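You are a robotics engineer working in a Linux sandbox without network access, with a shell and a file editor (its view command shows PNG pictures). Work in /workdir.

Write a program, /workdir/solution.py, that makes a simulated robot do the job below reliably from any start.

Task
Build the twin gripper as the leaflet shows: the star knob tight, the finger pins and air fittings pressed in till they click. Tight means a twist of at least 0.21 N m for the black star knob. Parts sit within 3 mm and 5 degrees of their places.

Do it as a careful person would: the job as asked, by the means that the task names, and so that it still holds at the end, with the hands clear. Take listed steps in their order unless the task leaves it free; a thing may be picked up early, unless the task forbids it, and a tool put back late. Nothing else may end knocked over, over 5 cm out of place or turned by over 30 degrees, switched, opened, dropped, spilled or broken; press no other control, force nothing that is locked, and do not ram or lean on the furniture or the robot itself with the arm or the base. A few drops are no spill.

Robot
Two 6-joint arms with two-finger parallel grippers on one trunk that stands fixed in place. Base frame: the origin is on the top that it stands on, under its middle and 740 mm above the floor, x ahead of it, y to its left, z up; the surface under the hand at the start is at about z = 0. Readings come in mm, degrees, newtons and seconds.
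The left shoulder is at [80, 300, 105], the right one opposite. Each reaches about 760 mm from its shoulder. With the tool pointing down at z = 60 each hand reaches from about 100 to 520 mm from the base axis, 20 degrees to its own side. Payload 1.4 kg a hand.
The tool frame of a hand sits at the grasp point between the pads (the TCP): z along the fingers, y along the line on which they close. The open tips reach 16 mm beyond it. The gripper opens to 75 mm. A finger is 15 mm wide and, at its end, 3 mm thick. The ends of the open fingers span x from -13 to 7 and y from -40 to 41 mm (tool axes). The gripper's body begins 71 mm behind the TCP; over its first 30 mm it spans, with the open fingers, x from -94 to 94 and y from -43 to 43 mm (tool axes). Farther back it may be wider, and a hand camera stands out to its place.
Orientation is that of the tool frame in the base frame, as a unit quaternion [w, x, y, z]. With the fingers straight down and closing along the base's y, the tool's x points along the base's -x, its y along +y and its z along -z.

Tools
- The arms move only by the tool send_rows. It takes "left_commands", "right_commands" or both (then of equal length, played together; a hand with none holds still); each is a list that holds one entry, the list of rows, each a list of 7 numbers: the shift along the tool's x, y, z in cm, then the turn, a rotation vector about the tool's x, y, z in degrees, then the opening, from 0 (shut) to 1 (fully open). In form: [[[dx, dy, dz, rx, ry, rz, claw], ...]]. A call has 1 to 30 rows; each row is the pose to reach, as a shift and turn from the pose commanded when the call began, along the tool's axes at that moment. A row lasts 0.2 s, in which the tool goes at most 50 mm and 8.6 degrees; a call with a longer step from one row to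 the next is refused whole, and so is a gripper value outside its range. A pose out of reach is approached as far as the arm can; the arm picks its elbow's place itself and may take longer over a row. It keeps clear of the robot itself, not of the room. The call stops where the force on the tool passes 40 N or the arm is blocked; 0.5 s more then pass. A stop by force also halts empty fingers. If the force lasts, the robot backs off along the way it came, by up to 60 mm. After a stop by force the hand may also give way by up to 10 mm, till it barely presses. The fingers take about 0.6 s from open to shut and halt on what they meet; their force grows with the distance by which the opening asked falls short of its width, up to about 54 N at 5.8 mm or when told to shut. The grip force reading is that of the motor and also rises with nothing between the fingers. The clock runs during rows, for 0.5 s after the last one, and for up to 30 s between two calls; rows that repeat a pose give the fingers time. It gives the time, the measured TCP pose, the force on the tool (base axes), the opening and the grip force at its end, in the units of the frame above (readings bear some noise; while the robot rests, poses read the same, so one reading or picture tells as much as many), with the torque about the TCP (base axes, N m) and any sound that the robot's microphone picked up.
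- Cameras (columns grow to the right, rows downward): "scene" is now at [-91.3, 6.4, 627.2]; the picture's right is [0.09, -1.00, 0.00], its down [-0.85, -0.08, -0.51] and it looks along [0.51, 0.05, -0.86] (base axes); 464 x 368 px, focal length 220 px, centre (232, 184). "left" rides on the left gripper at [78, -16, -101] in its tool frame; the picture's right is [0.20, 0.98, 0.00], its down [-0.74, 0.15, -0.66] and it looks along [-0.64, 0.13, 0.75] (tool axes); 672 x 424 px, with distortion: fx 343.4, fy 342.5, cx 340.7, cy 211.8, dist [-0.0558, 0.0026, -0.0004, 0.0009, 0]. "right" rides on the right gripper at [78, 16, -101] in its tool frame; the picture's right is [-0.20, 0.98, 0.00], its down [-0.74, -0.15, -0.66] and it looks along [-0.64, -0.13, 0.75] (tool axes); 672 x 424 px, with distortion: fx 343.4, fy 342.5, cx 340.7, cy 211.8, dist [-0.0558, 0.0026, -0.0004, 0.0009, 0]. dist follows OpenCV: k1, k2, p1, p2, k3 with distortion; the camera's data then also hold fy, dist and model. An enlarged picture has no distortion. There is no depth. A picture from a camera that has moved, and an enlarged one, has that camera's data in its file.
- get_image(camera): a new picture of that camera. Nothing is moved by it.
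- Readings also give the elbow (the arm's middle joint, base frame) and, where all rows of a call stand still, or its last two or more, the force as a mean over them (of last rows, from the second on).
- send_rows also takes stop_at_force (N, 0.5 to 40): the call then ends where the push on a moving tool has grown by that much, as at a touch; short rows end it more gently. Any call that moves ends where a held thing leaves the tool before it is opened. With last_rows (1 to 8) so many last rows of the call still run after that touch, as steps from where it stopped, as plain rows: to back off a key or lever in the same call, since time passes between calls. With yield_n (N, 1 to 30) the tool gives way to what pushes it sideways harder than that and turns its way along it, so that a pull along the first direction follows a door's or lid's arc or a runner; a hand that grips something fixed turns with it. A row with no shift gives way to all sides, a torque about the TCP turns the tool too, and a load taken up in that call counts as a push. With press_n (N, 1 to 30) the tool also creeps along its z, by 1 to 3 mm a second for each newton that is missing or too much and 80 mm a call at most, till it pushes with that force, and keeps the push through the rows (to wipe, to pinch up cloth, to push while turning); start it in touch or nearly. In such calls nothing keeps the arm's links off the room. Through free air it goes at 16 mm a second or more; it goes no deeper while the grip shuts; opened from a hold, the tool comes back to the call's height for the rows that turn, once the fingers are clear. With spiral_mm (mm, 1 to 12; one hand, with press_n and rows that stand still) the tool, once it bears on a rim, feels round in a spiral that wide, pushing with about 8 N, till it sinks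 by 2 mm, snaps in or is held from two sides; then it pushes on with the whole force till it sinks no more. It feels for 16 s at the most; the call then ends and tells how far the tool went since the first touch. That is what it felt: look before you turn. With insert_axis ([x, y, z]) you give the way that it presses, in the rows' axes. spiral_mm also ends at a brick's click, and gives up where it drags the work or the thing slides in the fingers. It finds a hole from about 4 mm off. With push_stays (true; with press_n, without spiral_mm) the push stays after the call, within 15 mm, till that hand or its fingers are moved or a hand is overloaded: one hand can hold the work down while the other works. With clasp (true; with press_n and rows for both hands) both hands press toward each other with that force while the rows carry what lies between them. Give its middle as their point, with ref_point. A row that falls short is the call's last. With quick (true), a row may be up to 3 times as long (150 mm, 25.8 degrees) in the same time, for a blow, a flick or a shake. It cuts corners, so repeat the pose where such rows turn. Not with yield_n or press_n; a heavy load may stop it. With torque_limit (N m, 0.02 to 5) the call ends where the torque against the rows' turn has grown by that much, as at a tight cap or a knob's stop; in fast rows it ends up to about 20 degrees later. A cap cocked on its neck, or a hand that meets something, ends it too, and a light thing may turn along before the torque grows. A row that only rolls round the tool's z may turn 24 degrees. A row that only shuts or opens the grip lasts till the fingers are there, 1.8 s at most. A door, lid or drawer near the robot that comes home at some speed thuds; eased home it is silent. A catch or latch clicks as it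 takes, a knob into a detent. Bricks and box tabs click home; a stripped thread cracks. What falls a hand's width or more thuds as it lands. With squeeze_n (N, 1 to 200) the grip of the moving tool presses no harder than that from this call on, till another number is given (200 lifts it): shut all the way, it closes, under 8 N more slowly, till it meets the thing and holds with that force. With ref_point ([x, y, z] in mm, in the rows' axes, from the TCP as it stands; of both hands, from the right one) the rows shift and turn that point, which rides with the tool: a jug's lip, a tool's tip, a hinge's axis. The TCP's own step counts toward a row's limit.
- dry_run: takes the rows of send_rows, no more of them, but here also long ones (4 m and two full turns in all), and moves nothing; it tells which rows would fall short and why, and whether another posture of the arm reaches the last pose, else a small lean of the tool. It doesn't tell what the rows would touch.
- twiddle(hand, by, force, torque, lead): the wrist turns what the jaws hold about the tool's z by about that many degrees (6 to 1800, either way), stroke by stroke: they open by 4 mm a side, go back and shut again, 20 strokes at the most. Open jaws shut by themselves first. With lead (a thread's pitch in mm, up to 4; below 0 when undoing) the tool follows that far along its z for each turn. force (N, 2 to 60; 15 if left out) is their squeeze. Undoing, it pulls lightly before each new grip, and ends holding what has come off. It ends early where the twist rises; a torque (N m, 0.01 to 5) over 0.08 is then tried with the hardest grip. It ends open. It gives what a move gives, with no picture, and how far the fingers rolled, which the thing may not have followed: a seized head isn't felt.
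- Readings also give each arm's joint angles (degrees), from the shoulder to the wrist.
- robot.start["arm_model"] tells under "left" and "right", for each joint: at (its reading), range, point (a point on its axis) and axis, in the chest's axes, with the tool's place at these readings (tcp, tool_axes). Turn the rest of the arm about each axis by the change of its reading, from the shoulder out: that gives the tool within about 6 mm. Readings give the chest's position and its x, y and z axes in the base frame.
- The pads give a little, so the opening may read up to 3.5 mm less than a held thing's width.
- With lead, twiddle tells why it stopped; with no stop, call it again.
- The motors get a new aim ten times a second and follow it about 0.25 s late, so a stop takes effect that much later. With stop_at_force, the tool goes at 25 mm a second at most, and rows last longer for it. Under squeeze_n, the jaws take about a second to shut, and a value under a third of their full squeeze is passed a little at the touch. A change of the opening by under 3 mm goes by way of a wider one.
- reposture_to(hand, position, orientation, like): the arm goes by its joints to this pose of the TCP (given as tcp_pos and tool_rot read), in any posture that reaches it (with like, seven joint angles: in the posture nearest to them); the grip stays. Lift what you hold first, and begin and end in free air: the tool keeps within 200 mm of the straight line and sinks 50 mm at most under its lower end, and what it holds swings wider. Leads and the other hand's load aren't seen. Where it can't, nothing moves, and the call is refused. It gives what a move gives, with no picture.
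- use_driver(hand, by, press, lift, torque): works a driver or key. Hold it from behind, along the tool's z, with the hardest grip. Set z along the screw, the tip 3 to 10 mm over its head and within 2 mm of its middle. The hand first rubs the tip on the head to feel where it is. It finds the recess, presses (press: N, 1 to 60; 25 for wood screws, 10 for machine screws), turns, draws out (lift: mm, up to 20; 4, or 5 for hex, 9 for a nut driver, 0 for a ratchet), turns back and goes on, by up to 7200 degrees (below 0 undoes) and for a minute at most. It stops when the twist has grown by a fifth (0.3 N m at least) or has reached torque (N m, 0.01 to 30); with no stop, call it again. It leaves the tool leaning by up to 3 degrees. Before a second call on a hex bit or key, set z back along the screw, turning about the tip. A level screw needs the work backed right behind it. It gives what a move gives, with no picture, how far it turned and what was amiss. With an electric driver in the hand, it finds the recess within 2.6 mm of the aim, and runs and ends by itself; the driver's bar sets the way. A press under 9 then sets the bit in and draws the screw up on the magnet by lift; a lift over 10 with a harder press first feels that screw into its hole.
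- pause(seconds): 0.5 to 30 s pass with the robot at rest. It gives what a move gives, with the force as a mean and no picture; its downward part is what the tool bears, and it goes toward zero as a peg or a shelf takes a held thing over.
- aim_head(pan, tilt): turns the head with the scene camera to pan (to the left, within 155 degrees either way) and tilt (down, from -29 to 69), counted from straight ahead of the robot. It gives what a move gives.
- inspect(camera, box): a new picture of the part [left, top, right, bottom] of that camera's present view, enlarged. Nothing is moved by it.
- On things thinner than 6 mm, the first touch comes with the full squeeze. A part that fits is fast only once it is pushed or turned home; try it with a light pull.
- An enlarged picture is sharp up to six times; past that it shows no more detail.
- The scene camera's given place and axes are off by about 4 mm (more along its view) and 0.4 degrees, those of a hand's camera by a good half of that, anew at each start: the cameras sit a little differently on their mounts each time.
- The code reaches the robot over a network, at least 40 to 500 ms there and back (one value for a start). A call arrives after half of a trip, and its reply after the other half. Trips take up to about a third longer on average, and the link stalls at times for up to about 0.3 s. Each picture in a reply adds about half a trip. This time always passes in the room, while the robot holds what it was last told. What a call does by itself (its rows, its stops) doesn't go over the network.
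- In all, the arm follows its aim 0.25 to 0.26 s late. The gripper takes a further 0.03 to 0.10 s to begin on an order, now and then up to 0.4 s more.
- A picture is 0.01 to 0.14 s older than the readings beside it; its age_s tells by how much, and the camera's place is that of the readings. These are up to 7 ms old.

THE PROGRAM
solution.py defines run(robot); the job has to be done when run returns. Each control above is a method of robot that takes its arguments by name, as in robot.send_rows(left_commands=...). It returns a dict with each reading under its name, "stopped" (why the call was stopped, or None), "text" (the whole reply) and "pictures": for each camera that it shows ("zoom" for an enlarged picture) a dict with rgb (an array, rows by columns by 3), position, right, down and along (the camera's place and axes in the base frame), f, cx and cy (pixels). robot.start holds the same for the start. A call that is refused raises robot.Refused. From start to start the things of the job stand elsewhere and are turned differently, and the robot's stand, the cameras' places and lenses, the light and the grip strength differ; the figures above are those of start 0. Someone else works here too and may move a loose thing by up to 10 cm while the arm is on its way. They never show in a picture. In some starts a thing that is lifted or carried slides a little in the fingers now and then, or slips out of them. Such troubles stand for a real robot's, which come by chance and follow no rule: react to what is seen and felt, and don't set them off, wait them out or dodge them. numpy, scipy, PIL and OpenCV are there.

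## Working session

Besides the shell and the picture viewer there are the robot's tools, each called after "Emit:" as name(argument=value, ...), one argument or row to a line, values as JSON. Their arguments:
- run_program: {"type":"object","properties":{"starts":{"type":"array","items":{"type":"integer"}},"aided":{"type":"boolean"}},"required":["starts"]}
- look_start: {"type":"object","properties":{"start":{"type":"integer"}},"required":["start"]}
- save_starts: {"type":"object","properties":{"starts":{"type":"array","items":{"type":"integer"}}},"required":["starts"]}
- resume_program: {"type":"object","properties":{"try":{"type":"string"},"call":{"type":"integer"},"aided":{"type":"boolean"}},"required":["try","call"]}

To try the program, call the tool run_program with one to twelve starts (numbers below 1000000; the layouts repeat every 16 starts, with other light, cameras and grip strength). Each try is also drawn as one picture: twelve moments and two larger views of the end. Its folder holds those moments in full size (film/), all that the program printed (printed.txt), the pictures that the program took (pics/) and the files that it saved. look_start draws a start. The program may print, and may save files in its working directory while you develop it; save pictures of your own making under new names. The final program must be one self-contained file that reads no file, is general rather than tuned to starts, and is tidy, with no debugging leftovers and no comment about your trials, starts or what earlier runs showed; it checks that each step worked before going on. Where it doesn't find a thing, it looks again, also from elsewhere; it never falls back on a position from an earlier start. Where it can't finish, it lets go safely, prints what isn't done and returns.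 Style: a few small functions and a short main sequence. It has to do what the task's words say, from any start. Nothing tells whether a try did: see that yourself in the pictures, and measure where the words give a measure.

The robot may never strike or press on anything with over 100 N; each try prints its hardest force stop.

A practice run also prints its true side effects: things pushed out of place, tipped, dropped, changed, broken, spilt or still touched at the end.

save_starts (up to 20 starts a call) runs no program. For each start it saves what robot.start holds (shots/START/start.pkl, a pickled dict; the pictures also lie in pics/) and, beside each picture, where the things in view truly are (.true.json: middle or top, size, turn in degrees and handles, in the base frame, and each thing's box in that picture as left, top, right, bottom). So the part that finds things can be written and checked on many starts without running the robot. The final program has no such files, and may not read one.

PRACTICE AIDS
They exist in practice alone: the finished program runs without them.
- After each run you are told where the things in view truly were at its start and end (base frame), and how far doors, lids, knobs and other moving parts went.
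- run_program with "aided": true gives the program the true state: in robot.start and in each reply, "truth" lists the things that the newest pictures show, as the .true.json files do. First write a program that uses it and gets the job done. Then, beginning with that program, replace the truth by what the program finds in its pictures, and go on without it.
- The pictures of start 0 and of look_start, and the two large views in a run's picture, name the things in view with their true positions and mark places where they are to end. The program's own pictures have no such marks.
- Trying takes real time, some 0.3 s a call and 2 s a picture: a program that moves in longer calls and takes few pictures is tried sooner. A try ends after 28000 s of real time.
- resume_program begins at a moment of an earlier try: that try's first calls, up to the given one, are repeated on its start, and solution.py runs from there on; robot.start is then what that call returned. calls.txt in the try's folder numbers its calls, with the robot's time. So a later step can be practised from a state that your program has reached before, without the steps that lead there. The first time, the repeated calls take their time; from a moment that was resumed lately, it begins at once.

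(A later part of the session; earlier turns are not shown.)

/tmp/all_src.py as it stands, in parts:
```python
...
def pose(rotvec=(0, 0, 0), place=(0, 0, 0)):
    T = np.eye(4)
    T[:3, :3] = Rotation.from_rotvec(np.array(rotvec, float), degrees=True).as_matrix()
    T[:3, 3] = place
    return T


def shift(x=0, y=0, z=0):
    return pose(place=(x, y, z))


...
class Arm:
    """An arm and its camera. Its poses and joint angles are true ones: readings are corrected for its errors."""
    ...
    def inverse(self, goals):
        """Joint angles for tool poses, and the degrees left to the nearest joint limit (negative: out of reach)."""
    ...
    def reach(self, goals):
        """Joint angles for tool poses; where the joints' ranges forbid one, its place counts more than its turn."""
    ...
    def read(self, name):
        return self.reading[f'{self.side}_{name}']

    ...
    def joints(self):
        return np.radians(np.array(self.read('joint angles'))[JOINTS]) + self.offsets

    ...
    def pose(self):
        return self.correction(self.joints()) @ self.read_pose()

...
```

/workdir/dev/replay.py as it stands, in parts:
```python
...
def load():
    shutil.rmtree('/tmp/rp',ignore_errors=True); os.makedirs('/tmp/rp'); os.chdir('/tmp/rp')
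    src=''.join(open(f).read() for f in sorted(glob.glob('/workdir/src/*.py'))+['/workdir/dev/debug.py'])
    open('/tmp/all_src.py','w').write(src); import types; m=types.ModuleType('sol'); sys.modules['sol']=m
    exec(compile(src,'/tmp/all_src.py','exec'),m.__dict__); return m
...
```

```bash
cd /workdir; cat src/e_job.py src/f_build.py
```

```text
# ---------------------------------------------------------------- looking round

def scene_view(bench, place=None, detail=1.0):
    """A scene picture: all of it, or round a place with so many mm to a pixel."""
    picture = bench.robot.get_image(camera='scene')['pictures']['scene'] if place is None else None
    if place is None:
        bench.overview = View(picture, bench.scene_error @ camera_pose(picture))
        return bench.overview
    view = bench.overview
    half = view.size / 2 * detail * view.f / ((place - view.eye) @ view.camera[:3, 2])
    middle = np.clip(view.pixel(np.array(place)), half, view.size - half)
    picture = enlarge(bench.robot, 'scene', [*middle - half, *middle + half])
    return View(picture, bench.scene_error @ camera_pose(picture), bench.fixed())


def guesses_in(view, xs, ys, angles):
    places = np.array([(x, y, 0) for x in xs for y in ys], float)
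    return [shift(*p) @ turn(z=a) for p in places[view.sees(places)] for a in angles]


def find_fixed(views, shape, name):
    """The pose of a thing that is fixed to the table, from the picture that shows it best."""
    grid = range(120, 450, 80), range(-420, 420, 80), range(-18, 19, 6)
    score, T = max((scan(view, shape, guesses_in(view, *grid), 60) for view in views), key=lambda r: r[0])
    note('fixed', name, score, T[:3, 3])  # dev
    if score < 0.15:
        raise Trouble(f'the {name} was not found')
    return T


def find_leaflets(bench):
    """The poses of the leaflets that stand at this work place and at those to its left and right."""
    found = []
    for pan, down, y in ((40, 48, 720), (-40, 48, -720), (0, 60, 0)):
        bench.robot.aim_head(pan=pan, tilt=down)
        view = scene_view(bench)
        found.append(scan(view, LEAFLET, guesses_in(view, range(250, 560, 50), range(y - 250, y + 251, 50), (-6, 0, 6)), 12))
    note('leaflets', [(round(s, 2), T[:3, 3].round()) for s, T in found])  # dev
    return [T for score, T in found if score > 0.24]


def tiles(bench):
    """Close scene pictures of the whole bench, each time with the head turned another way."""
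    bench.robot.aim_head(pan=next(bench.pans), tilt=60)
    scene_view(bench)
    return [scene_view(bench, (x, y, 15)) for x in (130, 370) for y in (-290, 60, 410)]


def stand_aside(bench):
    for arm in bench.arms:
        arm.follow(arm.reach([arm.stance(outward, 250, 200, 20) for outward in (10, 105)] + [arm.stance(105, 470, 200, 30)]))


def come_back(bench):
    for arm in bench.arms:
        arm.follow(arm.reach([arm.stance(105, 250, 200, 20), arm.stance(*REST)]))


def survey(bench):
    """Finds the fixture, the furniture and the loose parts with the arms out of the scene camera's way."""
    stand_aside(bench)
    leaflets = find_leaflets(bench)
    views = tiles(bench)
    come_back(bench)
    rough = find_fixed(views, FIXTURE, 'fixture')
    holders = [find_fixed(views, shape, 'holder') for shape in HOLDERS]
    T, _ = track([scene_view(bench, rough[:3, 3] + (0, 0, 30), 0.6)], FIXTURE, rough, (0.5, 0.5, 3, 8, 8, 8), 5)
    bench.scene_error = shift(z=-T[2, 3])
    bench.fixture = shift(*T[:2, 3]) @ turn(z=rotvec(T)[2])
    bench.furniture += [(shape, shift(*U[:2, 3]) @ turn(z=rotvec(U)[2]))
                        for shape, U in [(NEXT_DOOR, T), *zip(HOLDERS, holders), *((LEAFLET, U) for U in leaflets)]]
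    for view in views:
        view.eye[2] -= T[2, 3]
        view.blockers = bench.fixed()
    bench.update(views)


def glance(arm, bench, near=None):
    """Brings the loose parts up to date with a picture from the hand camera."""
    view = arm.look(None, bench.fixed())
    view.blockers.append((arm.hand()[0][0], view.tool))
    bench.update([view], near)
    shot('glance', view, [(p.kind.shape, p.pose) for p in bench.loose])  # dev


def search(bench):
    """Looks for parts that are missing: with the scene camera, then with the hand cameras from several places."""
    if any(map(bench.missing, KINDS)):
        stand_aside(bench)
        bench.update(tiles(bench))
        come_back(bench)
    for arm in bench.arms:
        for outward, aside in LOOKOUTS:
            if any(map(bench.missing, KINDS)):
                travel(arm, bench, arm.stance(outward, 260, 170, 10) @ turn(z=-arm.sign * aside))
                glance(arm, bench)
        rest(arm, bench)


LOOKOUTS = (25, 0), (-10, 90), (-25, 0), (-65, 0), (-20, -90)


def viewpoints(arm, bench, count):
    """Tool poses from which the camera looks at the fixture and that tell most about the joints' errors."""
    target = bench.fixture[:3, 3] + (0, 0, 35)
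    heading = np.degrees(np.arctan2(*(target - arm.base)[1::-1]))
    turns = [turn(z=heading + a) @ turn(x=side) @ turn(y=180 - lean)
             for a in range(-75, 76, 25) for side in (-15, 0, 15) for lean in (-15, 0, 15)]
    tools = np.array([shift(*target) @ R @ shift(*-move(arm.mount, np.array([0, -0.12 * far, far]))) for R in turns
                      for far in (220, 260, 300)])
    q, margin = arm.inverse(tools)
    gap, low = gaps(bench.room(), hand_shape(OPEN).skin[::3], tools, 40)
    able = np.flatnonzero((margin > 8) & (gap >= 40) & (low > 85) & (np.degrees(q[:, 2]) < 125))
    J = np.concatenate([arm.chain(q[able])[1] * (2, 2, 2, 1, 1, 1) / 30, np.tile(np.eye(6)[3:] * 8, (len(able), 1, 1))], 1)
    known, chosen = np.eye(9), []
    for _ in range(min(count, len(able))):
        best = np.linalg.slogdet(known + J @ J.transpose(0, 2, 1))[1].argmax()
        known, chosen = known + J[best] @ J[best].T, chosen + [able[best]]
    return tools[sorted(chosen, key=lambda i: q[i, 5])]


def find_fingers(view):
    """The pose of the open hand in its own camera's picture, and the share of the fingers' edges that were found."""
    guesses = [shift(*far * view.camera[:3, 2]) @ view.tool for far in range(-10, 11, 5)]
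    return max((track([view], OPEN_FINGERS, T, (0.17, 0.17, 0.17, 3, 3, 3), 8, T) for T in guesses), key=lambda f: f[1])


def calibrate(bench, arm):
    """Finds how the camera sits, from the fingers, and the joints' errors, from views of the fixture."""
    target, lenses, sights = bench.fixture @ shift(z=35), [], []

    def misses(x):
        stand = shift(*arm.base) @ pose(x[6:9], x[9:]) @ shift(*-arm.base)
        tools = [stand @ arm.chain(q + np.radians(x[:6]))[0] @ inv(arm.chain(q)[0]) for q, _, _ in sights]
        seen = [tool @ camera @ arm.lens @ fixture for tool, (_, camera, fixture) in zip(tools, sights)]
        miss = twist(inv(target) @ np.array(seen) @ shift(z=35)) * (4, 4, 4, 2, 2, 2)
        return np.r_[miss.ravel(), x / (3, 3, 3, 3, 3, 3, 0.3, 0.3, 0.3, 10, 10, 4)], stand

    for tool in viewpoints(arm, bench, 5):
        travel(arm, bench, tool)
        view, q = arm.look(), arm.joints()
        T, share = find_fingers(view)
        if share > 0.3:
            lenses.append(twist(inv(arm.mount) @ inv(T) @ view.camera))
        camera = inv(arm.correction(q)) @ view.camera @ inv(arm.lens)
        arm.lens = pose(*np.split(np.median(lenses, 0), 2)) if lenses else arm.lens
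        view.blockers = [(hand_shape(OPEN), T), *[(p.kind.shape, p.pose) for p in bench.loose]]
        T = bench.fixture
        for reach, angles in ((45, (-6, -3, 0, 3, 6)), (8, (-1.5, 0, 1.5))):
            T, found = track([view], FIXTURE, T, (5, 5, 5, 25, 25, 25), reach, None, [(0, 0, a) for a in angles], rough=4)
        note('sight', arm.side, share, found, twist(inv(bench.fixture) @ T), twist(arm.lens))  # dev
        shot('cal', view, [(FIXTURE, T)])  # dev
        if found > 0.55:
            sights.append((q - arm.offsets, camera, inv(view.camera) @ T))
            x = least_squares(lambda x: misses(x)[0], np.zeros(12), loss='soft_l1').x
            arm.offsets, arm.stand = np.radians(x[:6]), misses(x)[1]
            note('errors', x, misses(x)[0][:-12].std())  # dev
    if len(sights) < 2 or not lenses:
        raise Trouble(f'the {arm.side} camera did not find the fixture')
    rest(arm, bench)


# ---------------------------------------------------------------- handling

def lift(arm, least=38):
    """Goes straight up by at least so much, and till the hand and its load are above all loose things."""
    T = arm.pose()
    low = min(lowest(shape.corners, T @ U) for shape, U in arm.hand())
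    arm.nudge(shift(z=max(least, 60 - low)) @ T, 12)


def sight(arm, bench, part):
    """Measures a part's pose in a close picture; tells whether it is there."""
    shape, tip = part.kind.shape, 1.5 if tilt(part.pose) < 10 else 8
    turns = np.outer(range(-24, 25, 8) if part.kind is KNOBS else [0], part.pose[:3, 2])
    view = arm.look(move(part.pose, shape.corners), bench.things(but=part))
    view.blockers.append((arm.hand()[0][0], view.tool))
    T, found = track([view], shape, part.pose, (tip, tip, 8, 4, 4, 4), 8, None, turns)
    score = likeness(view, shape, T, 1)[0]
    note('sight', part.kind.name, found, score, twist(inv(part.pose) @ T))  # dev
    shot('sight', view, [(shape, T)])  # dev
    seen = found > part.kind.plain and score > 0.12 or found > 0.3 and score > 0.6
    if seen:
        part.put(T)
    return seen


def sight_load(arm, bench, view):
    """Measures how the part sits in the fingers."""
    kind, blockers = arm.load.kind, [(arm.hand()[0][0], view.tool), *bench.assembly()]
    frame, arm.load.pose = view.tool @ shift(z=8), view.tool @ arm.grip
    for spread in (24, 60):
        turns = [(0, a, 0) for a in range(-spread, spread + 1, 6)] + [(0, 0, a) for a in (-16, -8, 8, 16) if kind is KNOBS]
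        doubt = 1, spread / 3, 8 if kind is KNOBS else 1.5, spread / 6, 1, spread / 6
        T, found = track([view], kind.shape, arm.load.pose, doubt, spread / 3, frame, turns, blockers)
        note('load', found, twist(inv(frame) @ T @ inv(arm.grip) @ shift(z=8)))  # dev
        shot('load', view, [(kind.shape, T)])  # dev
        if found > kind.plain:
            arm.load.put(T)
            arm.grip = inv(view.tool) @ arm.load.pose
            return
    raise Trouble(f'the {kind.name} was not seen in the fingers')


def sight_seat(arm, bench, seat):
    """Measures the held part and where its seat is, as this hand sees it from here."""
    kind = arm.load.kind
    close = arm.look(np.vstack([move(T, kind.shape.corners) for T in (arm.pose() @ arm.grip, shift(z=kind.depth) @ seat)]))
    sight_load(arm, bench, close)
    views = [arm.look(), close]
    blockers = [(shape, close.tool @ T) for shape, T in arm.hand()] + [(p.kind.shape, p.pose) for p in bench.loose]
    T, found = track(views, join(bench.assembly()), np.eye(4), (1, 1, 1, 3, 3, 3), 6, shift(*seat[:3, 3]), blockers=blockers)
    note('seat', found, twist(inv(seat) @ T @ seat))  # dev
    shot('seat', views[0], [(join(bench.assembly()), T)], blockers)  # dev
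    if found < 0.35:
        raise Trouble('the fixture was not seen')
    return T @ seat


def hover(arm, bench, tool, place):
    """Goes to a pose above a place, but steep enough for the camera to look down, and sees what stands there."""
    lean = np.degrees(np.arctan2(-tool[2, 0], -tool[2, 2]))
    travel(arm, bench, tool @ turn(y=max(lean - 20, 0)))
    glance(arm, bench, place)


def reach_for(bench, grasp):
    """Puts the open fingers round a part, after looking from above and from close by whether it still stands there."""
    arm, part, planned = grasp.arm, grasp.part, grasp.goal
    rise = max(25, 75 - planned[2, 3])
    arm.set_opening(grasp.width + 13)
    hover(arm, bench, shift(z=rise) @ planned, part.middle)
    bench.tried.append(planned)
    if (part not in bench.loose or norm(rotvec(inv(planned) @ grasp.goal)) > 25
            or rate(arm, bench.room(part), grasp.goal[None], arm.opening, rise, 1) == np.inf):
        raise Trouble(f'the {part.kind.name} is not where it was')
    arm.settle(shift(z=max(25, rise - 10)) @ grasp.goal, 2.5)
    arm.nudge(shift(z=7) @ grasp.goal)
    bench.forget(part)
    if not sight(arm, bench, part):
        raise Trouble(f'the {part.kind.name} has gone')
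    arm.settle(grasp.goal, 0.8, (0, 0, 11.5))


def pick(bench, grasp):
    arm, part = grasp.arm, grasp.part
    reach_for(bench, grasp)
    arm.grip = inv(arm.pose()) @ part.pose
    arm.set_opening(0)
    note('gripped', arm.read('grip_width'), arm.read('finger_force'), twist(arm.grip))  # dev
    if abs(arm.read('grip_width') - grasp.width + 1.5) > 3.5:
        raise Trouble(f'the fingers did not get the {part.kind.name}')
    bench.vain.remove(part)
    arm.load, arm.clicked = part, False
    lift(arm, 20)


def topple(bench, grasp):
    """Tips over a part that stands on a narrow side, with a finger and toward where there is more room."""
    arm, part = grasp.arm, grasp.part
    reach_for(bench, grasp)
    raised = shift(z=1.4 * part.middle[2] - lowest(arm.hand()[0][0].corners, grasp.goal)) @ grasp.goal
    ends = raised @ np.array([shift(y=21 * s) for s in BOTH])
    arm.nudge(raised, 3)
    arm.nudge(ends[gaps(bench.room(), arm.hand()[0][0].skin, ends)[0].argmax()], 4)
    lift(arm)
    glance(arm, bench, part.middle)


def let_go(arm):
    arm.load = None
    arm.set_opening(arm.opening or max(arm.read('grip_width'), 12) + 9)
    lift(arm)


def set_down(arm, bench):
    """Puts the held part on a free spot of the table."""
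    def measure():
        with suppress(Trouble):
            sight_load(arm, bench, arm.look(move(arm.pose() @ arm.grip, part.kind.shape.corners)))

    part = arm.load
    measure()
    spot = free_spot(arm, bench)
    hover(arm, bench, shift(z=50) @ spot @ inv(arm.grip), spot[:3, 3])
    if rate(arm, bench.room(), (spot @ inv(arm.grip))[None], arm.read('grip_width') + 8, 40, 1) == np.inf:
        raise Trouble(f'the place for the {part.kind.name} is taken')
    arm.settle(shift(z=25) @ spot @ inv(arm.grip), 3)
    measure()
    arm.approach(shift(z=7) @ spot @ inv(arm.grip), 1, arm.grip[:3, 3])
    arm.lower()
    part.pose = spot
    bench.loose.append(part)
    let_go(arm)


def roll(arm, centre, angle, step=7, **options):
    """Turns the hand clockwise round an upright axis; tells whether the arm could go the whole angle."""
    about = shift(*centre)
    angles = np.linspace(0, angle, int(abs(angle) / step) + 2)[1:]
    q, margin = arm.inverse([about @ turn(z=-a) @ inv(about) @ arm.pose() for a in angles])
    q = q[:np.argmax(np.r_[margin, 0] < 4)]
    for start in range(0, len(q), 20):
        arm.send(arm.rows(q[start:start + 20]), **options)
        if arm.reading['stopped']:
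            break
    note('roll', angle, len(q), 'Mz', arm.read('torque')[2], 'w', arm.read('grip_width'))  # dev
    return len(q) == len(angles)


def is_fast(arm):
    """Tries the held part with a light pull."""
    lag = arm.nudge(shift(z=11) @ arm.pose(), 3)[2]
    note('pull', lag, arm.read('wrist_force'))  # dev
    if lag > 8:
        arm.nudge(shift(z=-10) @ arm.pose(), 3)
    return lag > 8


def is_seated(arm, bench, part):
    """Looks whether a part that was let go stands where it was put."""
    seat = part.pose
    seen, miss = sight(arm, bench, part), twist(inv(seat) @ part.pose)
    note('seated', miss)  # dev
    return seen and norm(miss[:3]) < 6 and norm(miss[3:]) < 4.5


def take_home(arm, height):
    """Turns or presses on a part that has entered its seat; tells whether it will stay there."""
    kind, snaps = arm.load.kind, arm.load.kind in (PINS, FITTINGS)
    if kind is KNOBS:
        roll(arm, (arm.pose() @ arm.grip)[:3, 3], 240, press_n=4, torque_limit=0.3)
        return is_fast(arm)
    if not (snaps and arm.clicked):
        arm.push(20 if snaps else 5, arm.grip[:3, 3], height)
        note('push', arm.clicked, arm.read('wrist_force'))  # dev
    return arm.clicked or not snaps


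def bring_over(arm, bench, index):
    """Carries the held part to above its seat; gives the seat, in the look-alike turn that suits the arm."""
    kind = arm.load.kind
    seats = bench.fixture @ kind.seats[index] @ np.array(kind.turns)
    tools = seats @ inv(arm.grip)
    cost = rate(arm, bench.room(), tools, arm.read('grip_width') + 8, kind.depth + 12, 2)
    if cost.min() == np.inf:
        raise Trouble(f'the {kind.name} cannot be brought to its seat')
    cost += [shade(bench, Part(kind, seats[0]), T @ arm.mount, kind.depth + 7) for T in tools]
    best = np.argmin(cost - 3 * (kind is KNOBS) * arm.sign * arm.inverse(tools)[0][:, 5])
    travel(arm, bench, shift(z=kind.depth + 15) @ tools[best])
    return seats[best]


def insert(arm, bench, index):
    """Aligns the held part by eye and lowers it into its seat, trying round about if it lands on the rim."""
    part, kind = arm.load, arm.load.kind
    for count in range(12):
        if count == 0 or kind is KNOBS and arm.sign * arm.joints()[5] < 0:
            seat = bring_over(arm, bench, index)
            seen = sight_seat(arm, bench, seat)
        arm.settle(seen @ shift(z=kind.depth + 7) @ inv(arm.grip), 2, arm.grip[:3, 3])
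        seen = sight_seat(arm, bench, seat)
        aside = 0.7 * count ** 0.5 * np.array([np.cos(2.4 * count), np.sin(2.4 * count)])
        arm.approach(seen @ shift(*aside, kind.depth + 2.5) @ inv(arm.grip), 0.6, arm.grip[:3, 3])
        arm.lower()
        height = (inv(seen) @ arm.pose() @ arm.grip)[2, 3]
        note('TAP', kind.name, count, twist(inv(seen) @ arm.pose() @ arm.grip))  # dev
        keep(bench, seen=seen, seat=seat, side=arm.side, index=index)  # dev
        if height < kind.entered + (count > 2 and kind is KNOBS) * 3 and take_home(arm, height):
            break
    else:
        raise Trouble(f'the {kind.name} does not go in')
    let_go(arm)
    part.pose = seen
    if kind in (UNITS, BARS) and not is_seated(arm, bench, part):
        bench.loose.append(part)
        raise Trouble(f'the {kind.name} did not stay in its seat')
    part.pose = seat
    bench.built[kind, index] = part


# ---------------------------------------------------------------- the job

def clear_ahead(bench):
    """Moves those parts to a free spot that the growing assembly would put out of reach."""
    for part in [p for p in bench.loose if norm(p.middle - bench.fixture[:3, 3]) < 220]:
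        grasp = not pick_options(bench.ahead(part.kind), part) and best_grasp(pick_options(bench, part))[1]
        if grasp:
            pick(bench, grasp)
            set_down(grasp.arm, bench)
            rest(grasp.arm, bench)


def install(bench, kind):
    """Fills all the seats of one kind of part."""
    for _ in range(4 + 2 * len(kind.seats)):
        if not bench.free_seats(kind):
            return
        keep(bench)  # dev
        search(bench)
        grasp, index = choose(bench, kind)
        note('PLAN', kind.name, index, grasp.arm.side, grasp.style, grasp.cost, grasp.part.middle)  # dev
        if tilt(grasp.part.pose) > {BARS: 45, PINS: 135, FITTINGS: 135}.get(grasp.part.kind, 180):
            topple(bench, grasp)
        elif index is None:
            pick(bench, grasp)
            set_down(grasp.arm, bench)
        else:
            pick(bench, grasp)
            insert(grasp.arm, bench, index)
        rest(grasp.arm, bench)
    raise Trouble(f'the {kind.name} does not get to its seat')


def stroke(arm, knob):
    """Turns the held knob as far as the wrist goes; tells whether it resists with twice the twist that is asked."""
    roll(arm, knob.middle, 240, torque_limit=0.25)
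    snug, twists = arm.reading['stopped'], []
    while snug and roll(arm, knob.middle, 6, 2, torque_limit=1):
        twists.append(arm.read('torque')[2])
        if len(twists) >= 3 and np.median(twists[-3:]) >= 0.42:
            return True
        snug = len(twists) < 8 or np.median(twists[-5:]) > 0.13
    return False


def tighten(bench):
    """Runs the knob down the thread stroke by stroke, till it is tight."""
    knob = bench.built[KNOBS, 0]
    arm = min(bench.arms, key=lambda arm: norm(arm.base - knob.middle))

    def over(height, heading):
        return shift(*knob.pose[:3, 3]) @ turn(z=heading) @ shift(z=height) @ turn(y=180)

    keep(bench)  # dev
    arm.set_opening(40)
    start = over(56, np.degrees(np.arctan2(*(knob.middle - arm.base)[1::-1])))
    travel(arm, bench, start)
    arm.settle(start, 3, tries=3)
    for _ in range(20):
        arm.set_opening(40)
        roll(arm, knob.middle, -240)
        if not sight(arm, bench, knob):
            raise Trouble('the star knob was not seen on the stud')
        arm.settle(over(21.5, rotvec(arm.pose() @ turn(y=180))[2]), 1, (0, 0, 11.5), 4)
        arm.set_opening(0)
        if stroke(arm, knob):
            bench.tight, knob.pose = True, bench.fixture @ KNOBS.seats[0]
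            let_go(arm)
            return rest(arm, bench)
    raise Trouble('the star knob does not get tight')


def clear_up(bench):
    """Puts down what the hands still hold and takes them away."""
    for arm in bench.arms:
        low = arm.pose()[2, 3] < 160
        if arm.load and arm.read('grip_width') > 8:
            lift(arm, 30 * low)
            set_down(arm, bench)
        elif arm.load or low:
            let_go(arm)
        rest(arm, bench)


def persist(step, bench, *details):
    """Runs a step; where it meets with trouble, clears up and runs it anew."""
    for count in range(20):
        try:
            if count:
                clear_up(bench)
            return step(bench, *details)
        except (Trouble, bench.robot.Refused) as trouble:
            print(f'Trouble: {trouble}.')
            note('TROUBLE', trouble)  # dev
    raise Trouble(f'{step.__name__} did not work out')


def run(robot):
    bench = Bench(robot)
    try:
        persist(survey, bench)
        for arm in bench.arms:
            persist(calibrate, bench, arm)
        persist(clear_ahead, bench)
        for kind in KINDS:
            persist(install, bench, kind)
            if kind is KNOBS:
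                persist(tighten, bench)
        print('The twin gripper is built.')
    except Trouble:
        undone = [f'{len(bench.free_seats(kind))} x {kind.name}' for kind in KINDS if bench.free_seats(kind)]
        print('Not done:', ', '.join(undone + ['tightening the star knob'] * (not bench.tight)))
        with suppress(Trouble):
            persist(clear_up, bench)
```

```bash
cd /workdir; cat dev/debug.py dev/drop.py dev/st.py dev/ed.py dev/n.sh dev/tr.sh; ls dev
```

```text
# ---- dev only
import pickle, traceback, time as _time
from PIL import Image
np.set_printoptions(linewidth=250, suppress=True, precision=2)
_LOG = open('notes.txt', 'w', buffering=1); _N = [0, 0, 0.0]
def note(*a):
    print(f'{_N[0]:4d}', *[f'{x:.2f}' if isinstance(x, (float, np.floating)) else x for x in a], file=_LOG)
def shot(tag, v, items, blockers=()):
    _N[1] += 1
    im = (255 * (v.rgb / 255) ** .75).astype(np.uint8).copy()
    for shape, T in items:
        for x, y in v.outline(shape, T, blockers, 6)[1]: cv2.circle(im, (int(x * 16), int(y * 16)), 8, (0, 255, 0), -1, cv2.LINE_AA, 4)
    Image.fromarray(im).save(f'v{_N[1]:03d}_{tag}.jpg', quality=88); note('  shot', _N[1], tag)
_STD = ('time_s', 'left_', 'right_', 'chest', 'head pan', 'left joints allow', 'right joints allow')
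class _Spy:
    def __init__(s, robot): s._r = robot; s.start = robot.start; s.Refused = robot.Refused; s.tape = [('start', {}, robot.start)]
    def __getattr__(s, name):
        def call(**kw):
            _N[0] += 1
            r = getattr(s._r, name)(**kw); s.tape.append((name, kw, r))
            if name in ('send_rows', 'twiddle', 'pause'):
                _N[2] = r['time_s']
                extra = [l for l in r['text'].split('\n') if not l.startswith(_STD + ('stops so far',))]
                opt = {k: v for k, v in kw.items() if 'commands' not in k and k != 'insert_axis'}
                if extra or opt:
                    h = kw.get('hand') or ('left' if 'left_commands' in kw else 'right')
                    note('  >', name, opt, extra, 'F', r[h + '_wrist_force'], 'w', r[h + '_grip_width'], 't', r['time_s'])
            return r
        return call
def _ids():
    d = {k: v for k, v in globals().items() if isinstance(v, (Kind, Shape))}
    d.update({f'HOLDERS{i}': h for i, h in enumerate(HOLDERS)}); d.update(Bench=Bench, Arm=Arm, Part=Part, View=View)
    return d
def keep(bench, **extra):
    names = {id(v): k for k, v in _ids().items()}
    class P(pickle.Pickler):
        def persistent_id(s, o):
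            if isinstance(o, _Spy): return 'robot'
            if isinstance(o, View): return 'none'
            if isinstance(o, np.ndarray) and o.ndim == 3 and o.size > 1e5: return 'img%d,%d' % o.shape[:2]
            return names.get(id(o))
    with open(f'state_{_N[0]:04d}.pkl', 'wb') as f: P(f).dump((bench, extra))
def restore(blob, robot):
    import io
    class U(pickle.Unpickler):
        def persistent_load(s, k):
            return robot if k == 'robot' else None if k == 'none' else np.zeros((*eval(k[3:]), 3), np.uint8) if k[:3] == 'img' else _ids()[k]
    return U(io.BytesIO(blob)).load()
_run = run
def run(robot):
    spy = _Spy(robot); t = _time.time()
    try: _run(spy)
    except Exception as e:
        note(traceback.format_exc()); print('EXC', repr(e))
    note('END', _N[2], _time.time() - t)
    pickle.dump(spy.tape, open('tape.pkl', 'wb'))


# ---- dev only: lets a part of each kind fall once, to practise the recovery
_pick, _DROPPED = pick, set()
def pick(bench, grasp):
    _pick(bench, grasp)
    arm, kind = grasp.arm, grasp.part.kind
    rng = np.random.default_rng(int(abs(grasp.part.middle[0]) * 1000) % 100000)
    if kind in _DROPPED or len(bench.free_seats(kind)) > 1 and rng.random() < 0.5: return
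    _DROPPED.add(kind)
    h, a, t = rng.uniform(0, 45), rng.uniform(0, 6.28), rng.uniform(-25, 25)
    arm.nudge(shift(z=h) @ arm.pose() @ turn(y=t * 0.5, x=t * 0.5), 12)
    way = unit((bench.fixture[:3, 3] - arm.pose()[:3, 3]) * (1, 1, 0)) @ turn(z=rng.uniform(60, 300))[:3, :3]
    rows = arm.rows(arm.reach([shift(*way * d) @ arm.pose() for d in (8, 20, 32, 40)]))
    for r in rows: r[6] = min(1, (arm.read('grip_width') + 12) / OPEN)
    arm.send(rows); arm.send(arm.still(3))
    note('DROP', kind.name, h, t, arm.pose()[:3, 3])
    raise Trouble('dropped on purpose')
# usage: exec; m, bench, tape = state(run, call)
import sys,glob,pickle,os
sys.path.insert(0,'/workdir/dev'); import replay
m=replay.load(); globals().update({k:v for k,v in m.__dict__.items() if not k.startswith('__')})
def state(run,call):
    fs=[f for f in sorted(glob.glob(f'/workdir/runs/{run}/state_*.pkl')) if int(f[-8:-4])<=call]
    tape=pickle.load(open(f'/workdir/runs/{run}/tape.pkl','rb'))
    class R: start=tape[0][2]
    b,extra=m.restore(open(fs[-1],'rb').read(),R)
    return b,tape
def at(b,tape,call,side):
    arm=b.arms[side=='right']; arm.reading=tape[call][2]; return arm
def closest(b,arm,T=None,but=None):
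    T=arm.pose() if T is None else T
    pts=hand_shape(round(arm.read('grip_width'))).skin; out=[]
    for shape,U in b.things(but):
        d,i=cKDTree(move(U,shape.skin)).query(move(T,pts)); k=d.argmin()
        out.append((round(d[k],1),pts[k].round(),move(T,pts[k]).round()))
    return sorted(out,key=lambda o:o[0])[:3]
def view_at(b,tape,call):
    name,kw,r=tape[call]; side=kw['camera']; pic=r['pictures']['zoom']
    if side=='scene': return View(pic,b.scene_error@camera_pose(pic),b.fixed())
    c=call
    while not(tape[c][0]=='send_rows' and side+'_commands' in tape[c][1]): c-=1
    arm=at(b,tape,c,side); cam=arm.correction(arm.joints())@camera_pose(pic)@arm.lens
    v=View(pic,cam,b.fixed()); v.tool=cam@inv(arm.mount@arm.lens); v.blockers.append((hand_shape(round(arm.read('grip_width'))),v.tool)); return v
def draw(v,items,path):
    from PIL import Image
    im=(255*(v.rgb/255)**.6).astype(np.uint8).copy()
    for shape,T in items:
        for x,y in v.outline(shape,T,(),6)[1]: cv2.circle(im,(int(x*16),int(y*16)),8,(0,255,0),-1,cv2.LINE_AA,4)
    Image.fromarray(im).save(path)
def sub(path, old, new, count=1):
    s=open(path).read(); assert old in s, (path, old); open(path,'w').write(s.replace(old,new,count))
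def between_(path, a, b, new):
    s=open(path).read(); i=s.index(a); j=s.index(b,i) if b else len(s); open(path,'w').write(s[:i]+new+s[j:])
A,B,C,D,J,F=('/workdir/src/'+n+'.py' for n in ('a_geo','b_vis','c_arm','d_plan','e_job','f_build'))
#!/bin/bash
# n.sh RUN from to : compact notes
awk -v a=${2:-0} -v b=${3:-99999} '$1+0>=a && $1+0<=b && $1 ~ /^[0-9]+$/' /workdir/runs/$1/notes.txt | grep -v -E "${4:- shot | settle | loose | travel | dry }" | sed -e 's/; the commanded pose is now the measured one//g' -e 's/  */ /g' -e 's/since the first touch//; s/send_rows //' | cut -c1-${5:-230}
#!/bin/bash
# tr.sh RUN [n lines before] [max troubles]: context of troubles
grep -v -E " shot | loose | dry " /workdir/runs/$1/notes.txt | grep -m ${3:-2} -B${2:-7} TROUBLE | sed -e 's/; the commanded pose is now the measured one//g' -e 's/  */ /g' -e 's/since the first touch//; s/send_rows //' | cut -c1-170
an4.py
armerr.py
armerr2.py
ba0.py
basic.py
collect.py
debug.py
drop.py
ed.py
exp1.py
exp2.py
exp3.py
exp4.py
fitdims.py
fitfing.py
fitfix.py
fitparts.py
fix16.pkl
fixviews.pkl
kin.py
lib.py
mont.py
n.sh
replay.py
resume.py
show.py
st.py
t1.py
t10.py
t11.py
t12.py
t2.py
t3.py
t4.py
t5.py
t6.py
t7.py
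t8.py
t9.py
tape.py
taps.py
tr.sh
vis0.py
vis1.py
x1.py
x_dry.py
x_ilc.py
x_knob.py
x_knob2.py
x_tap.py
x_wig.py
```

```bash
cd /workdir; grep -n -m3 -B12 "steps farther" runs/034_start75/notes.txt | cut -c1-220 | head -60; python3 - <<'E'
import pickle,numpy as np
np.set_printoptions(precision=1,suppress=True,linewidth=200)
t=pickle.load(open('runs/034_start75/tape.pkl','rb'))
print(len(t))
for name,kw,r in t[-6:]:
    if name=='send_rows':
        k=list(kw)[0]; print(k, len(kw[k][0]), np.array(kw[k][0][-1]), r[k[:-9]+'_joint angles'], r[k[:-9]+'_tcp_pos'])
    else: print(name)
E
```

```text
52-  52 loose unit 122,133,26 s0.91 t1; unit 333,319,24 s0.94 t0;  bar 171,249,4 s0.83 t0; knob 265,363,10 s0.72 t0;  pin 390,-164,19 s0.95 t0;  pin 266,-22,18 s0.92 t0;  pin 446,-27,18 s0.88 t0;  pin 404,-32,18 s0.88 t0
53-  52   shot 11 glance
54-  52 settle [-3.41  1.34 -9.76] [ 0.75  0.52 -0.49] 0
55-  53 settle [-0.01 -0.6  -1.39] [-0.31 -0.25  0.34] [-0.01 -0.6  -1.39]
56-  55 sight clamp bar 0.97 0.84 [ 0.04 -0.17  0.21 -0.74 -0.47  1.1 ]
57-  55   shot 12 sight
58-  55 settle [ 0.77 -0.98 -6.5 ] [-0.1  -0.03  0.5 ] 0
59-  56 settle [ 0.52 -0.43 -0.84] [-0.04 -0.03  0.08] [ 0.52 -0.42 -0.84]
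60-  57 settle [ 0.45 -0.52 -0.27] [-0.26 -0.17  0.14] [ 0.84 -0.81 -0.92]
61-  58 gripped 23.50 50.10 [177.16  -0.23  31.74  -3.33   0.18  18.58]
62-  62 DROP clamp bar 1.16 13.68 [135.33 252.4   77.25]
63-  62 TROUBLE dropped on purpose
64:  64 TROUBLE row 3 steps farther than a row can; nothing moved
65:  65 TROUBLE row 3 steps farther than a row can; nothing moved
66:  66 TROUBLE row 3 steps farther than a row can; nothing moved
64
left_commands 2 [0. 0. 0. 0. 0. 0. 0.] [41.8, 3.2, 0.0, 134.3, 63.2, 96.9, -26.5] [178.8, 246.6, 20.9]
left_commands 5 [ 2.1 -0.3 -5.5  0.   0.   0.   0. ] [41.8, -3.0, 0.0, 126.0, 77.3, 96.9, -26.5] [179.6, 245.9, 77.3]
left_commands 4 [ 0.  -0.  -0.2  7.5  6.1 -0.1  0. ] [39.0, 5.0, 0.0, 121.6, 81.9, 94.3, -28.1] [179.5, 245.7, 79.3]
left_commands 4 [ 1.9 -3.2  1.5 -0.1  0.1 -0.1  0.5] [43.6, -2.2, 0.0, 128.9, 82.1, 92.0, -24.3] [142.7, 254.0, 80.0]
left_commands 3 [0. 0. 0. 0. 0. 0. 0.] [43.9, -2.2, 0.0, 128.9, 82.2, 92.0, -23.6] [141.8, 253.3, 80.4]
left_commands 2 [0.  0.  0.  0.  0.  0.  0.3] [43.9, -2.2, 0.0, 128.9, 82.3, 91.9, -23.7] [141.6, 253.5, 80.5]
```

```bash
cd /workdir; cat > /tmp/a.py <<'E'
exec(open('dev/st.py').read())
import numpy as np
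tape=pickle.load(open('runs/034_start75/tape.pkl','rb'))
class R: start=tape[0][2]
arm=Arm(R,'left'); arm.reading=tape[63][2]
print(np.degrees(arm.joints()), np.degrees(arm.limits).T)
T=arm.pose()
q,mg=arm.inverse([shift(z=z)@T for z in range(0,45,5)])
print(np.degrees(q).round(1),mg)
print(np.degrees(arm.reach([shift(z=z)@T for z in range(0,45,5)])).round(1))
E
python3 /tmp/a.py; grep -n "errors" runs/034_start75/notes.txt | cut -c1-200; tail -5 runs/034_start75/printed.txt
```

```text
9:  24 errors [-1.31 -1.37  0.04 -0.39  1.14  3.93  0.03 -0.03  0.01 -5.33 -5.36 -0.31] 0.06
13:  26 errors [ -1.29  -0.04  -0.26  -1.56   0.93   4.05   0.15  -0.1    0.01 -11.44  -0.97   0.06] 0.32
17:  28 errors [ -1.25  -0.15   0.32  -2.07   1.2    3.99   0.04  -0.04   0.01 -12.23  -1.91   1.81] 0.58
21:  30 errors [ -1.17  -0.33   0.34  -2.     1.2    4.11   0.15  -0.03   0.01 -11.92  -1.73   1.47] 0.67
25:  32 errors [-0.06 -0.34 -0.4  -1.4   0.93  5.21  0.42  0.04  0.   -9.96  4.31 -0.99] 1.25
30:  36 errors [-0.24  0.19  0.55  1.52  1.14  0.65 -0.01 -0.01 -0.   -0.32  0.4   0.34] 0.03
34:  38 errors [-0.97  0.9   0.21  1.2  -0.21  0.11 -0.46 -0.37 -0.01 -2.27 -2.95  2.81] 0.85
38:  40 errors [-0.03  0.87  0.64  0.98  0.17  0.96 -0.37 -0.38 -0.    3.03 -4.36  4.32] 1.22
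42:  42 errors [ 0.14  0.62  0.63  0.8   0.03  1.16 -0.84 -0.27  0.    4.31 -6.79  5.98] 1.12
46:  44 errors [ 0.11  0.34  0.62  0.83 -0.04  1.11 -1.11 -0.12  0.    4.23 -7.15  6.27] 1.04
Trouble: row 3 steps farther than a row can; nothing moved.
Trouble: row 3 steps farther than a row can; nothing moved.
Trouble: row 3 steps farther than a row can; nothing moved.
Trouble: row 3 steps farther than a row can; nothing moved.
Trouble: row 3 steps farther than a row can; nothing moved.Traceback (most recent call last):
  File "/tmp/a.py", line 3, in <module>
    tape=pickle.load(open('runs/034_start75/tape.pkl','rb'))
                     ~~~~^^^^^^^^^^^^^^^^^^^^^^^^^^^^^^^^^^
FileNotFoundError: [Errno 2] No such file or directory: 'runs/034_start75/tape.pkl'
```

```bash
cd /workdir; sed -i "s#'runs/#'/workdir/runs/#" /tmp/a.py; python3 /tmp/a.py
```

```text
[ 43.9  -2.2 128.9  82.3  91.9 -23.7] [[-148.  -88.    2.  -88.    2. -118.]
 [ 173.  118.  175.   88.  178.  118.]]
[[ 44.   -2.2 128.8  82.3  91.9 -23.6]
 [ 44.   -2.7 128.1  83.5  91.9 -23.6]
 [ 44.   -3.1 127.2  84.8  91.9 -23.6]
 [ 44.   -3.5 126.4  86.   91.9 -23.6]
 [ 44.   -3.9 125.6  87.2  91.9 -23.6]
 [ 44.   -4.2 124.7  88.5  91.9 -23.6]
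 [ 44.   -4.5 123.8  89.7  91.9 -23.6]
 [ 44.   -4.8 122.9  90.9  91.9 -23.6]
 [ 44.   -5.1 122.   92.1  91.9 -23.6]] [ 5.7   4.46  3.22  1.98  0.76 -0.46 -1.66 -2.87 -4.06]
[[ 44.   -2.2 128.8  82.3  91.9 -23.6]
 [ 44.   -2.7 128.1  83.5  91.9 -23.6]
 [ 44.   -3.1 127.2  84.8  91.9 -23.6]
 [ 44.   -3.5 126.4  86.   91.9 -23.6]
 [ 44.   -3.9 125.6  87.2  91.9 -23.6]
 [ 44.9 -11.  126.5  86.   92.8 -22.1]
 [ 45.2 -14.6 126.5  86.   93.1 -21.5]
 [ 45.4 -18.1 126.4  86.   93.4 -21. ]
 [ 45.5 -21.4 126.1  86.   93.5 -20.7]]
```

```bash
cd /workdir; ls runs/034_start66 | grep -v -E '^v[0-9]|^state' ; ls runs/034_start66/film | head -20; grep -n -E "DROP|TROUBLE|PLAN" runs/034_start66/notes.txt | cut -c1-170 | head -50
```

```text
calls.txt
film
film.png
notes.txt
pics
printed.txt
solution.py
tape.pkl
00_0s.png
01_241s.png
02_684s.png
03_1517s.png
04_2155s.png
05_3312s.png
06_3768s.png
07_4504s.png
08_4857s.png
09_5385s.png
10_5655s.png
11_5905s.png
89:  91 PLAN gripper unit 0 left ('left', 10, 40, 3) 1.26 [394.06  70.47  25.18]
101: 104 DROP gripper unit 14.86 1.58 [419.89 112.11 118.46]
102: 104 TROUBLE dropped on purpose
139: 147 PLAN gripper unit 0 left ('left', -35, 30, 0) 6.27 [152.6  359.05  24.64]
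210: 229 PLAN gripper unit 1 left ('left', 10, 30, 0) 0.39 [394.07  70.97  25.15]
276: 301 PLAN clamp bar 0 left ('left', 10, 23.9, 0) 3.41 [249.15 244.06   4.83]
289: 315 DROP clamp bar 18.68 -23.84 [211.99 239.86  95.34]
290: 315 TROUBLE dropped on purpose
326: 357 PLAN clamp bar 0 left ('left', 10, 23.9, 0) 2.46 [259.81 234.82   4.66]
392: 440 PLAN star knob 0 left ('left', 0, 30.5, 0) 2.31 [208.76 158.91  10.33]
404: 453 DROP star knob 40.35 21.99 [199.34 199.41 121.8 ]
405: 453 TROUBLE dropped on purpose
441: 495 PLAN star knob None right ('right', 125, 30.5, 0) 2.04 [ 311.25 -832.77   14.99]
445: 498 TROUBLE the star knob is not where it was
481: 539 PLAN star knob None left ('left', 140, 30.5, 0) 3.55 [170.26 247.43  10.97]
577: 642 PLAN star knob None right ('right', -40, 30.5, 0) 5.07 [387.51 204.04  15.53]
708: 780 PLAN star knob None right ('right', -30, 30.5, 0) 0.45 [164.92 -13.9   13.13]
896: 976 PLAN star knob None left ('left', 20, 30.5, 0) 1.47 [341.97 168.54  12.71]
900: 979 TROUBLE the star knob is not where it was
936:1020 PLAN star knob 0 left ('left', 0, 30.5, 0) 0.13 [343.54 169.22   9.69]
1118:1202 PLAN finger pin 2 right ('right', -10, 12.9, 0) 0.38 [ 254.49 -238.07   18.53]
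1135:1220 DROP finger pin 28.36 -17.17 [ 218.68 -240.87  122.69]
1136:1220 TROUBLE dropped on purpose
1174:1264 PLAN finger pin 2 left ('left', 10, 12.9, 0) 0.78 [133.79 -84.9   17.83]
1241:1335 PLAN finger pin 3 left ('left', 10, 12.9, 0) 0.46 [184.87 110.6   17.95]
1310:1408 PLAN finger pin None right ('right', -100, 12.9, 0) 0.43 [ 246.23 -256.38    6.47]
1408:1514 PLAN finger pin 0 left ('left', -40, 12.9, 0) 4.27 [386.62  74.97   6.16]
1474:1584 TROUBLE no finger pin was found
1508:1622 TROUBLE no finger pin was found
1542:1660 TROUBLE no finger pin was found
1576:1698 TROUBLE no finger pin was found
1610:1736 TROUBLE no finger pin was found
1644:1774 TROUBLE no finger pin was found
1678:1812 TROUBLE no finger pin was found
1712:1850 TROUBLE no finger pin was found
1746:1888 TROUBLE no finger pin was found
1780:1926 TROUBLE no finger pin was found
1814:1964 TROUBLE no finger pin was found
1848:2002 TROUBLE no finger pin was found
1882:2040 TROUBLE no finger pin was found
1916:2078 TROUBLE no finger pin was found
1950:2116 TROUBLE no finger pin was found
1984:2154 TROUBLE no finger pin was found
2018:2192 TROUBLE no finger pin was found
2052:2230 TROUBLE no finger pin was found
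2086:2268 TROUBLE no finger pin was found
```

View /workdir/runs/034_start66/film.png

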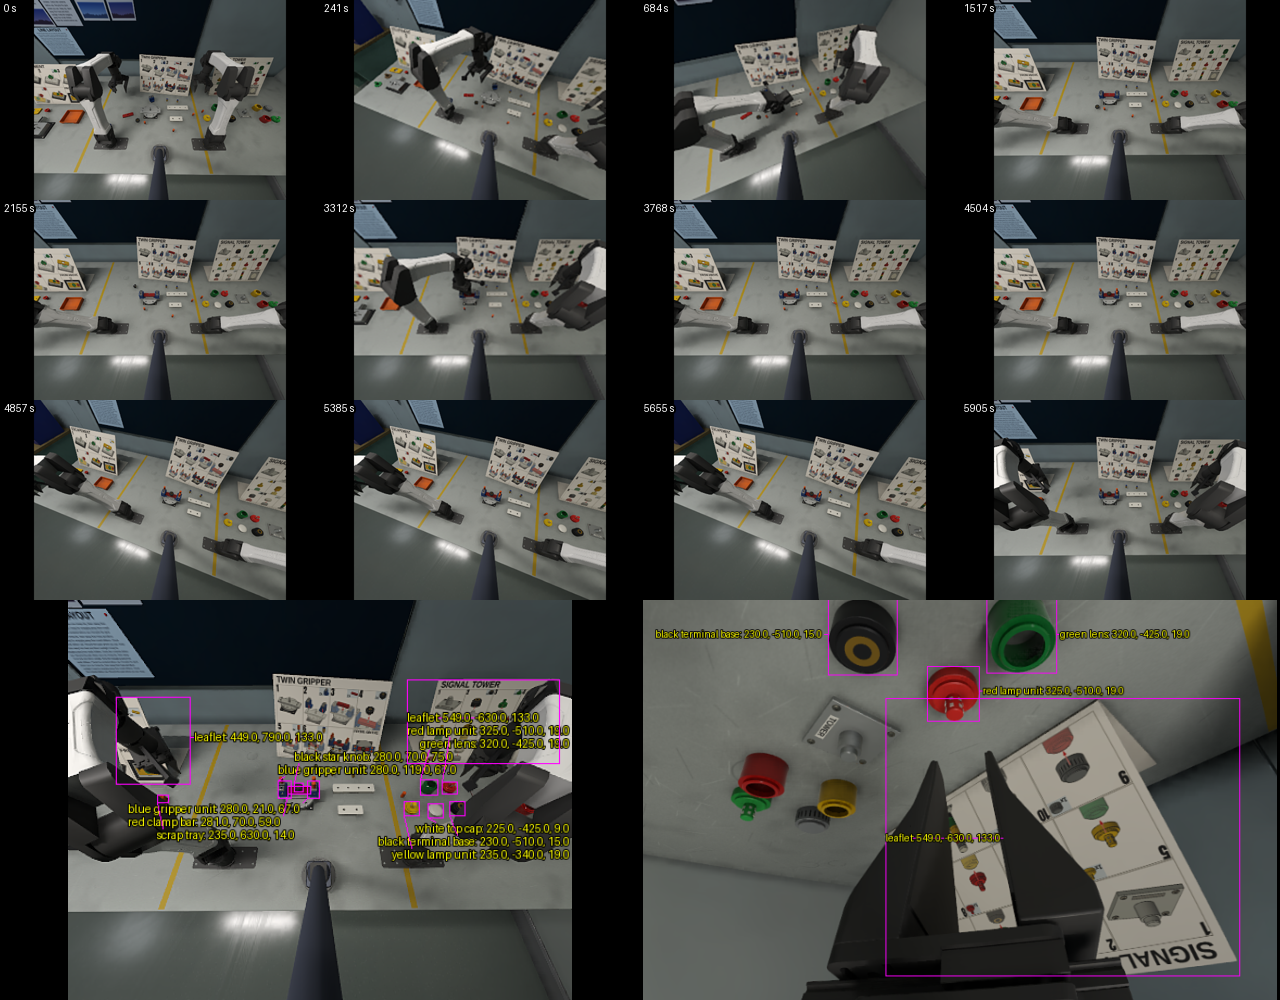

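```bash
cd /workdir; grep -E " loose " runs/034_start66/notes.txt | awk '$1>1100 && $1<1590' | cut -c1-230 | uniq -f1 | head -40
```

```text
1173 loose  pin 186,107,18 s0.93 t0;  pin 133,-86,18 s0.92 t0;  pin 253,-238,18 s0.88 t0; ting 386,-52,15 s0.83 t0; ting 376,-136,15 s0.83 t0
1181 loose  pin 186,107,18 s0.93 t0;  pin 133,-86,18 s0.92 t0;  pin 253,-238,18 s0.88 t0; ting 372,-132,15 s0.67 t0; ting 382,-49,15 s0.66 t0
1183 loose  pin 133,-88,18 s0.90 t0;  pin 253,-238,18 s0.88 t0;  pin 186,107,18 s0.71 t0; ting 372,-132,15 s0.67 t0; ting 382,-49,15 s0.66 t0
1185 loose  pin 185,111,18 s0.94 t0;  pin 133,-88,18 s0.90 t0;  pin 253,-238,18 s0.88 t0; ting 372,-132,15 s0.67 t0; ting 382,-49,15 s0.66 t0
1191 loose  pin 256,-239,18 s0.86 t0;  pin 185,111,18 s0.94 t0;  pin 133,-88,18 s0.90 t0; ting 372,-132,15 s0.67 t0; ting 382,-49,15 s0.66 t0
1193 loose  pin 185,111,18 s0.94 t0;  pin 133,-88,18 s0.90 t0;  pin 256,-239,18 s0.86 t0; ting 388,-49,15 s0.85 t0; ting 380,-134,15 s0.77 t0
1195 loose  pin 185,111,18 s0.88 t0;  pin 133,-88,18 s0.90 t0;  pin 256,-239,18 s0.86 t0; ting 386,-50,15 s0.84 t0; ting 377,-134,15 s0.77 t0
1197 loose  pin 134,-85,18 s0.94 t0;  pin 254,-238,19 s0.89 t0;  pin 185,111,18 s0.88 t0; ting 379,-137,15 s0.85 t0; ting 388,-53,15 s0.80 t0
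1205 loose  pin 255,-238,19 s0.92 t0;  pin 134,-85,18 s0.94 t0;  pin 185,111,18 s0.88 t0; ting 379,-137,15 s0.85 t0; ting 388,-53,15 s0.80 t0
1235 loose  pin 134,-83,18 s0.96 t0;  pin 187,110,18 s0.92 t0;  pin 244,-252,7 s0.83 t90; ting 386,-50,15 s0.82 t0; ting 377,-134,15 s0.79 t0
1243 loose  pin 134,-83,18 s0.96 t0;  pin 187,110,18 s0.92 t0;  pin 244,-252,7 s0.83 t90; ting 373,-132,15 s0.74 t0; ting 382,-49,15 s0.69 t0
1245 loose  pin 133,-89,18 s0.90 t0;  pin 186,106,18 s0.77 t0;  pin 244,-252,7 s0.83 t90; ting 373,-132,15 s0.74 t0; ting 382,-49,15 s0.69 t0
1247 loose  pin 185,111,18 s0.89 t0;  pin 133,-89,18 s0.90 t0;  pin 244,-252,7 s0.83 t90; ting 373,-132,15 s0.74 t0; ting 382,-49,15 s0.69 t0
1251 loose  pin 133,-89,18 s0.90 t0;  pin 185,111,18 s0.89 t0;  pin 244,-252,7 s0.83 t90; ting 373,-132,15 s0.74 t0; ting 382,-49,15 s0.69 t0
1253 loose  pin 246,-256,7 s0.86 t90;  pin 133,-89,18 s0.90 t0;  pin 185,111,18 s0.89 t0; ting 373,-132,15 s0.74 t0; ting 382,-49,15 s0.69 t0
1255 loose  pin 133,-89,18 s0.90 t0;  pin 185,111,18 s0.89 t0;  pin 246,-256,7 s0.86 t90; ting 388,-49,15 s0.86 t0; ting 380,-134,15 s0.84 t0
1257 loose  pin 185,110,18 s0.93 t0;  pin 133,-89,18 s0.90 t0;  pin 246,-256,7 s0.86 t90; ting 385,-51,15 s0.82 t0; ting 377,-135,15 s0.75 t0
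1259 loose  pin 134,-85,18 s0.93 t0;  pin 239,-264,6 s0.79 t90;  pin 185,110,18 s0.93 t0; ting 379,-137,15 s0.83 t0; ting 388,-52,15 s0.77 t0
1268 loose  pin 136,-89,19 s0.87 t0;  pin 185,110,18 s0.93 t0;  pin 239,-264,6 s0.79 t90; ting 379,-137,15 s0.83 t0; ting 388,-52,15 s0.77 t0
1307 loose  pin 186,109,18 s0.92 t0;  pin 242,-254,7 s0.83 t90; ting 376,-135,15 s0.82 t0; ting 386,-51,15 s0.77 t0
1315 loose  pin 186,109,18 s0.92 t0;  pin 242,-254,7 s0.83 t90; ting 383,-49,15 s0.73 t0; ting 373,-132,15 s0.68 t0
1317 loose  pin 242,-254,7 s0.83 t90;  pin 194,103,6 s0.61 t90; ting 383,-49,15 s0.73 t0; ting 373,-132,15 s0.68 t0
1319 loose  pin 185,111,18 s0.94 t0;  pin 242,-254,7 s0.83 t90; ting 383,-49,15 s0.73 t0; ting 373,-132,15 s0.68 t0
1325 loose  pin 246,-256,7 s0.84 t90;  pin 185,111,18 s0.94 t0; ting 383,-49,15 s0.73 t0; ting 373,-132,15 s0.68 t0
1327 loose  pin 185,111,18 s0.94 t0;  pin 246,-256,7 s0.84 t90; ting 389,-49,15 s0.85 t0; ting 380,-134,15 s0.82 t0
1329 loose  pin 185,111,18 s0.88 t0;  pin 246,-256,7 s0.84 t90; ting 386,-51,15 s0.79 t0; ting 377,-135,15 s0.74 t0
1331 loose  pin 239,-264,6 s0.78 t90;  pin 185,111,18 s0.88 t0; ting 379,-136,15 s0.85 t0; ting 388,-52,15 s0.75 t0
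1338 loose  pin 186,105,18 s0.88 t0;  pin 239,-264,6 s0.78 t90; ting 379,-136,15 s0.85 t0; ting 388,-52,15 s0.75 t0
1380 loose  pin 243,-255,7 s0.81 t90; ting 376,-136,15 s0.83 t0; ting 386,-52,15 s0.82 t0
1388 loose  pin 243,-255,7 s0.81 t90; ting 373,-132,15 s0.72 t0; ting 383,-49,15 s0.69 t0
1398 loose  pin 246,-256,7 s0.83 t90; ting 373,-132,15 s0.72 t0; ting 383,-49,15 s0.69 t0
1400 loose  pin 246,-256,7 s0.83 t90; ting 389,-49,15 s0.84 t0; ting 380,-134,15 s0.79 t0
1402 loose  pin 246,-256,7 s0.83 t90; ting 386,-50,15 s0.83 t0; ting 377,-134,15 s0.79 t0
1404 loose  pin 246,-256,6 s0.76 t90; ting 379,-136,15 s0.83 t0; ting 388,-52,15 s0.80 t0
1411 loose  pin 245,-255,7 s0.88 t90; ting 379,-136,15 s0.83 t0; ting 388,-52,15 s0.80 t0
1459 loose ting 379,-136,15 s0.83 t0; ting 388,-52,15 s0.80 t0
1487 loose  pin 390,78,7 s0.78 t90; ting 377,-134,15 s0.81 t0; ting 386,-50,15 s0.81 t0
1495 loose  pin 387,79,6 s0.80 t90; ting 373,-132,15 s0.71 t0; ting 383,-49,15 s0.66 t0
1497 loose  pin 389,74,6 s0.74 t90; ting 373,-132,15 s0.71 t0; ting 383,-49,15 s0.66 t0
1499 loose  pin 390,82,6 s0.83 t90; ting 373,-132,15 s0.71 t0; ting 383,-49,15 s0.66 t0
```

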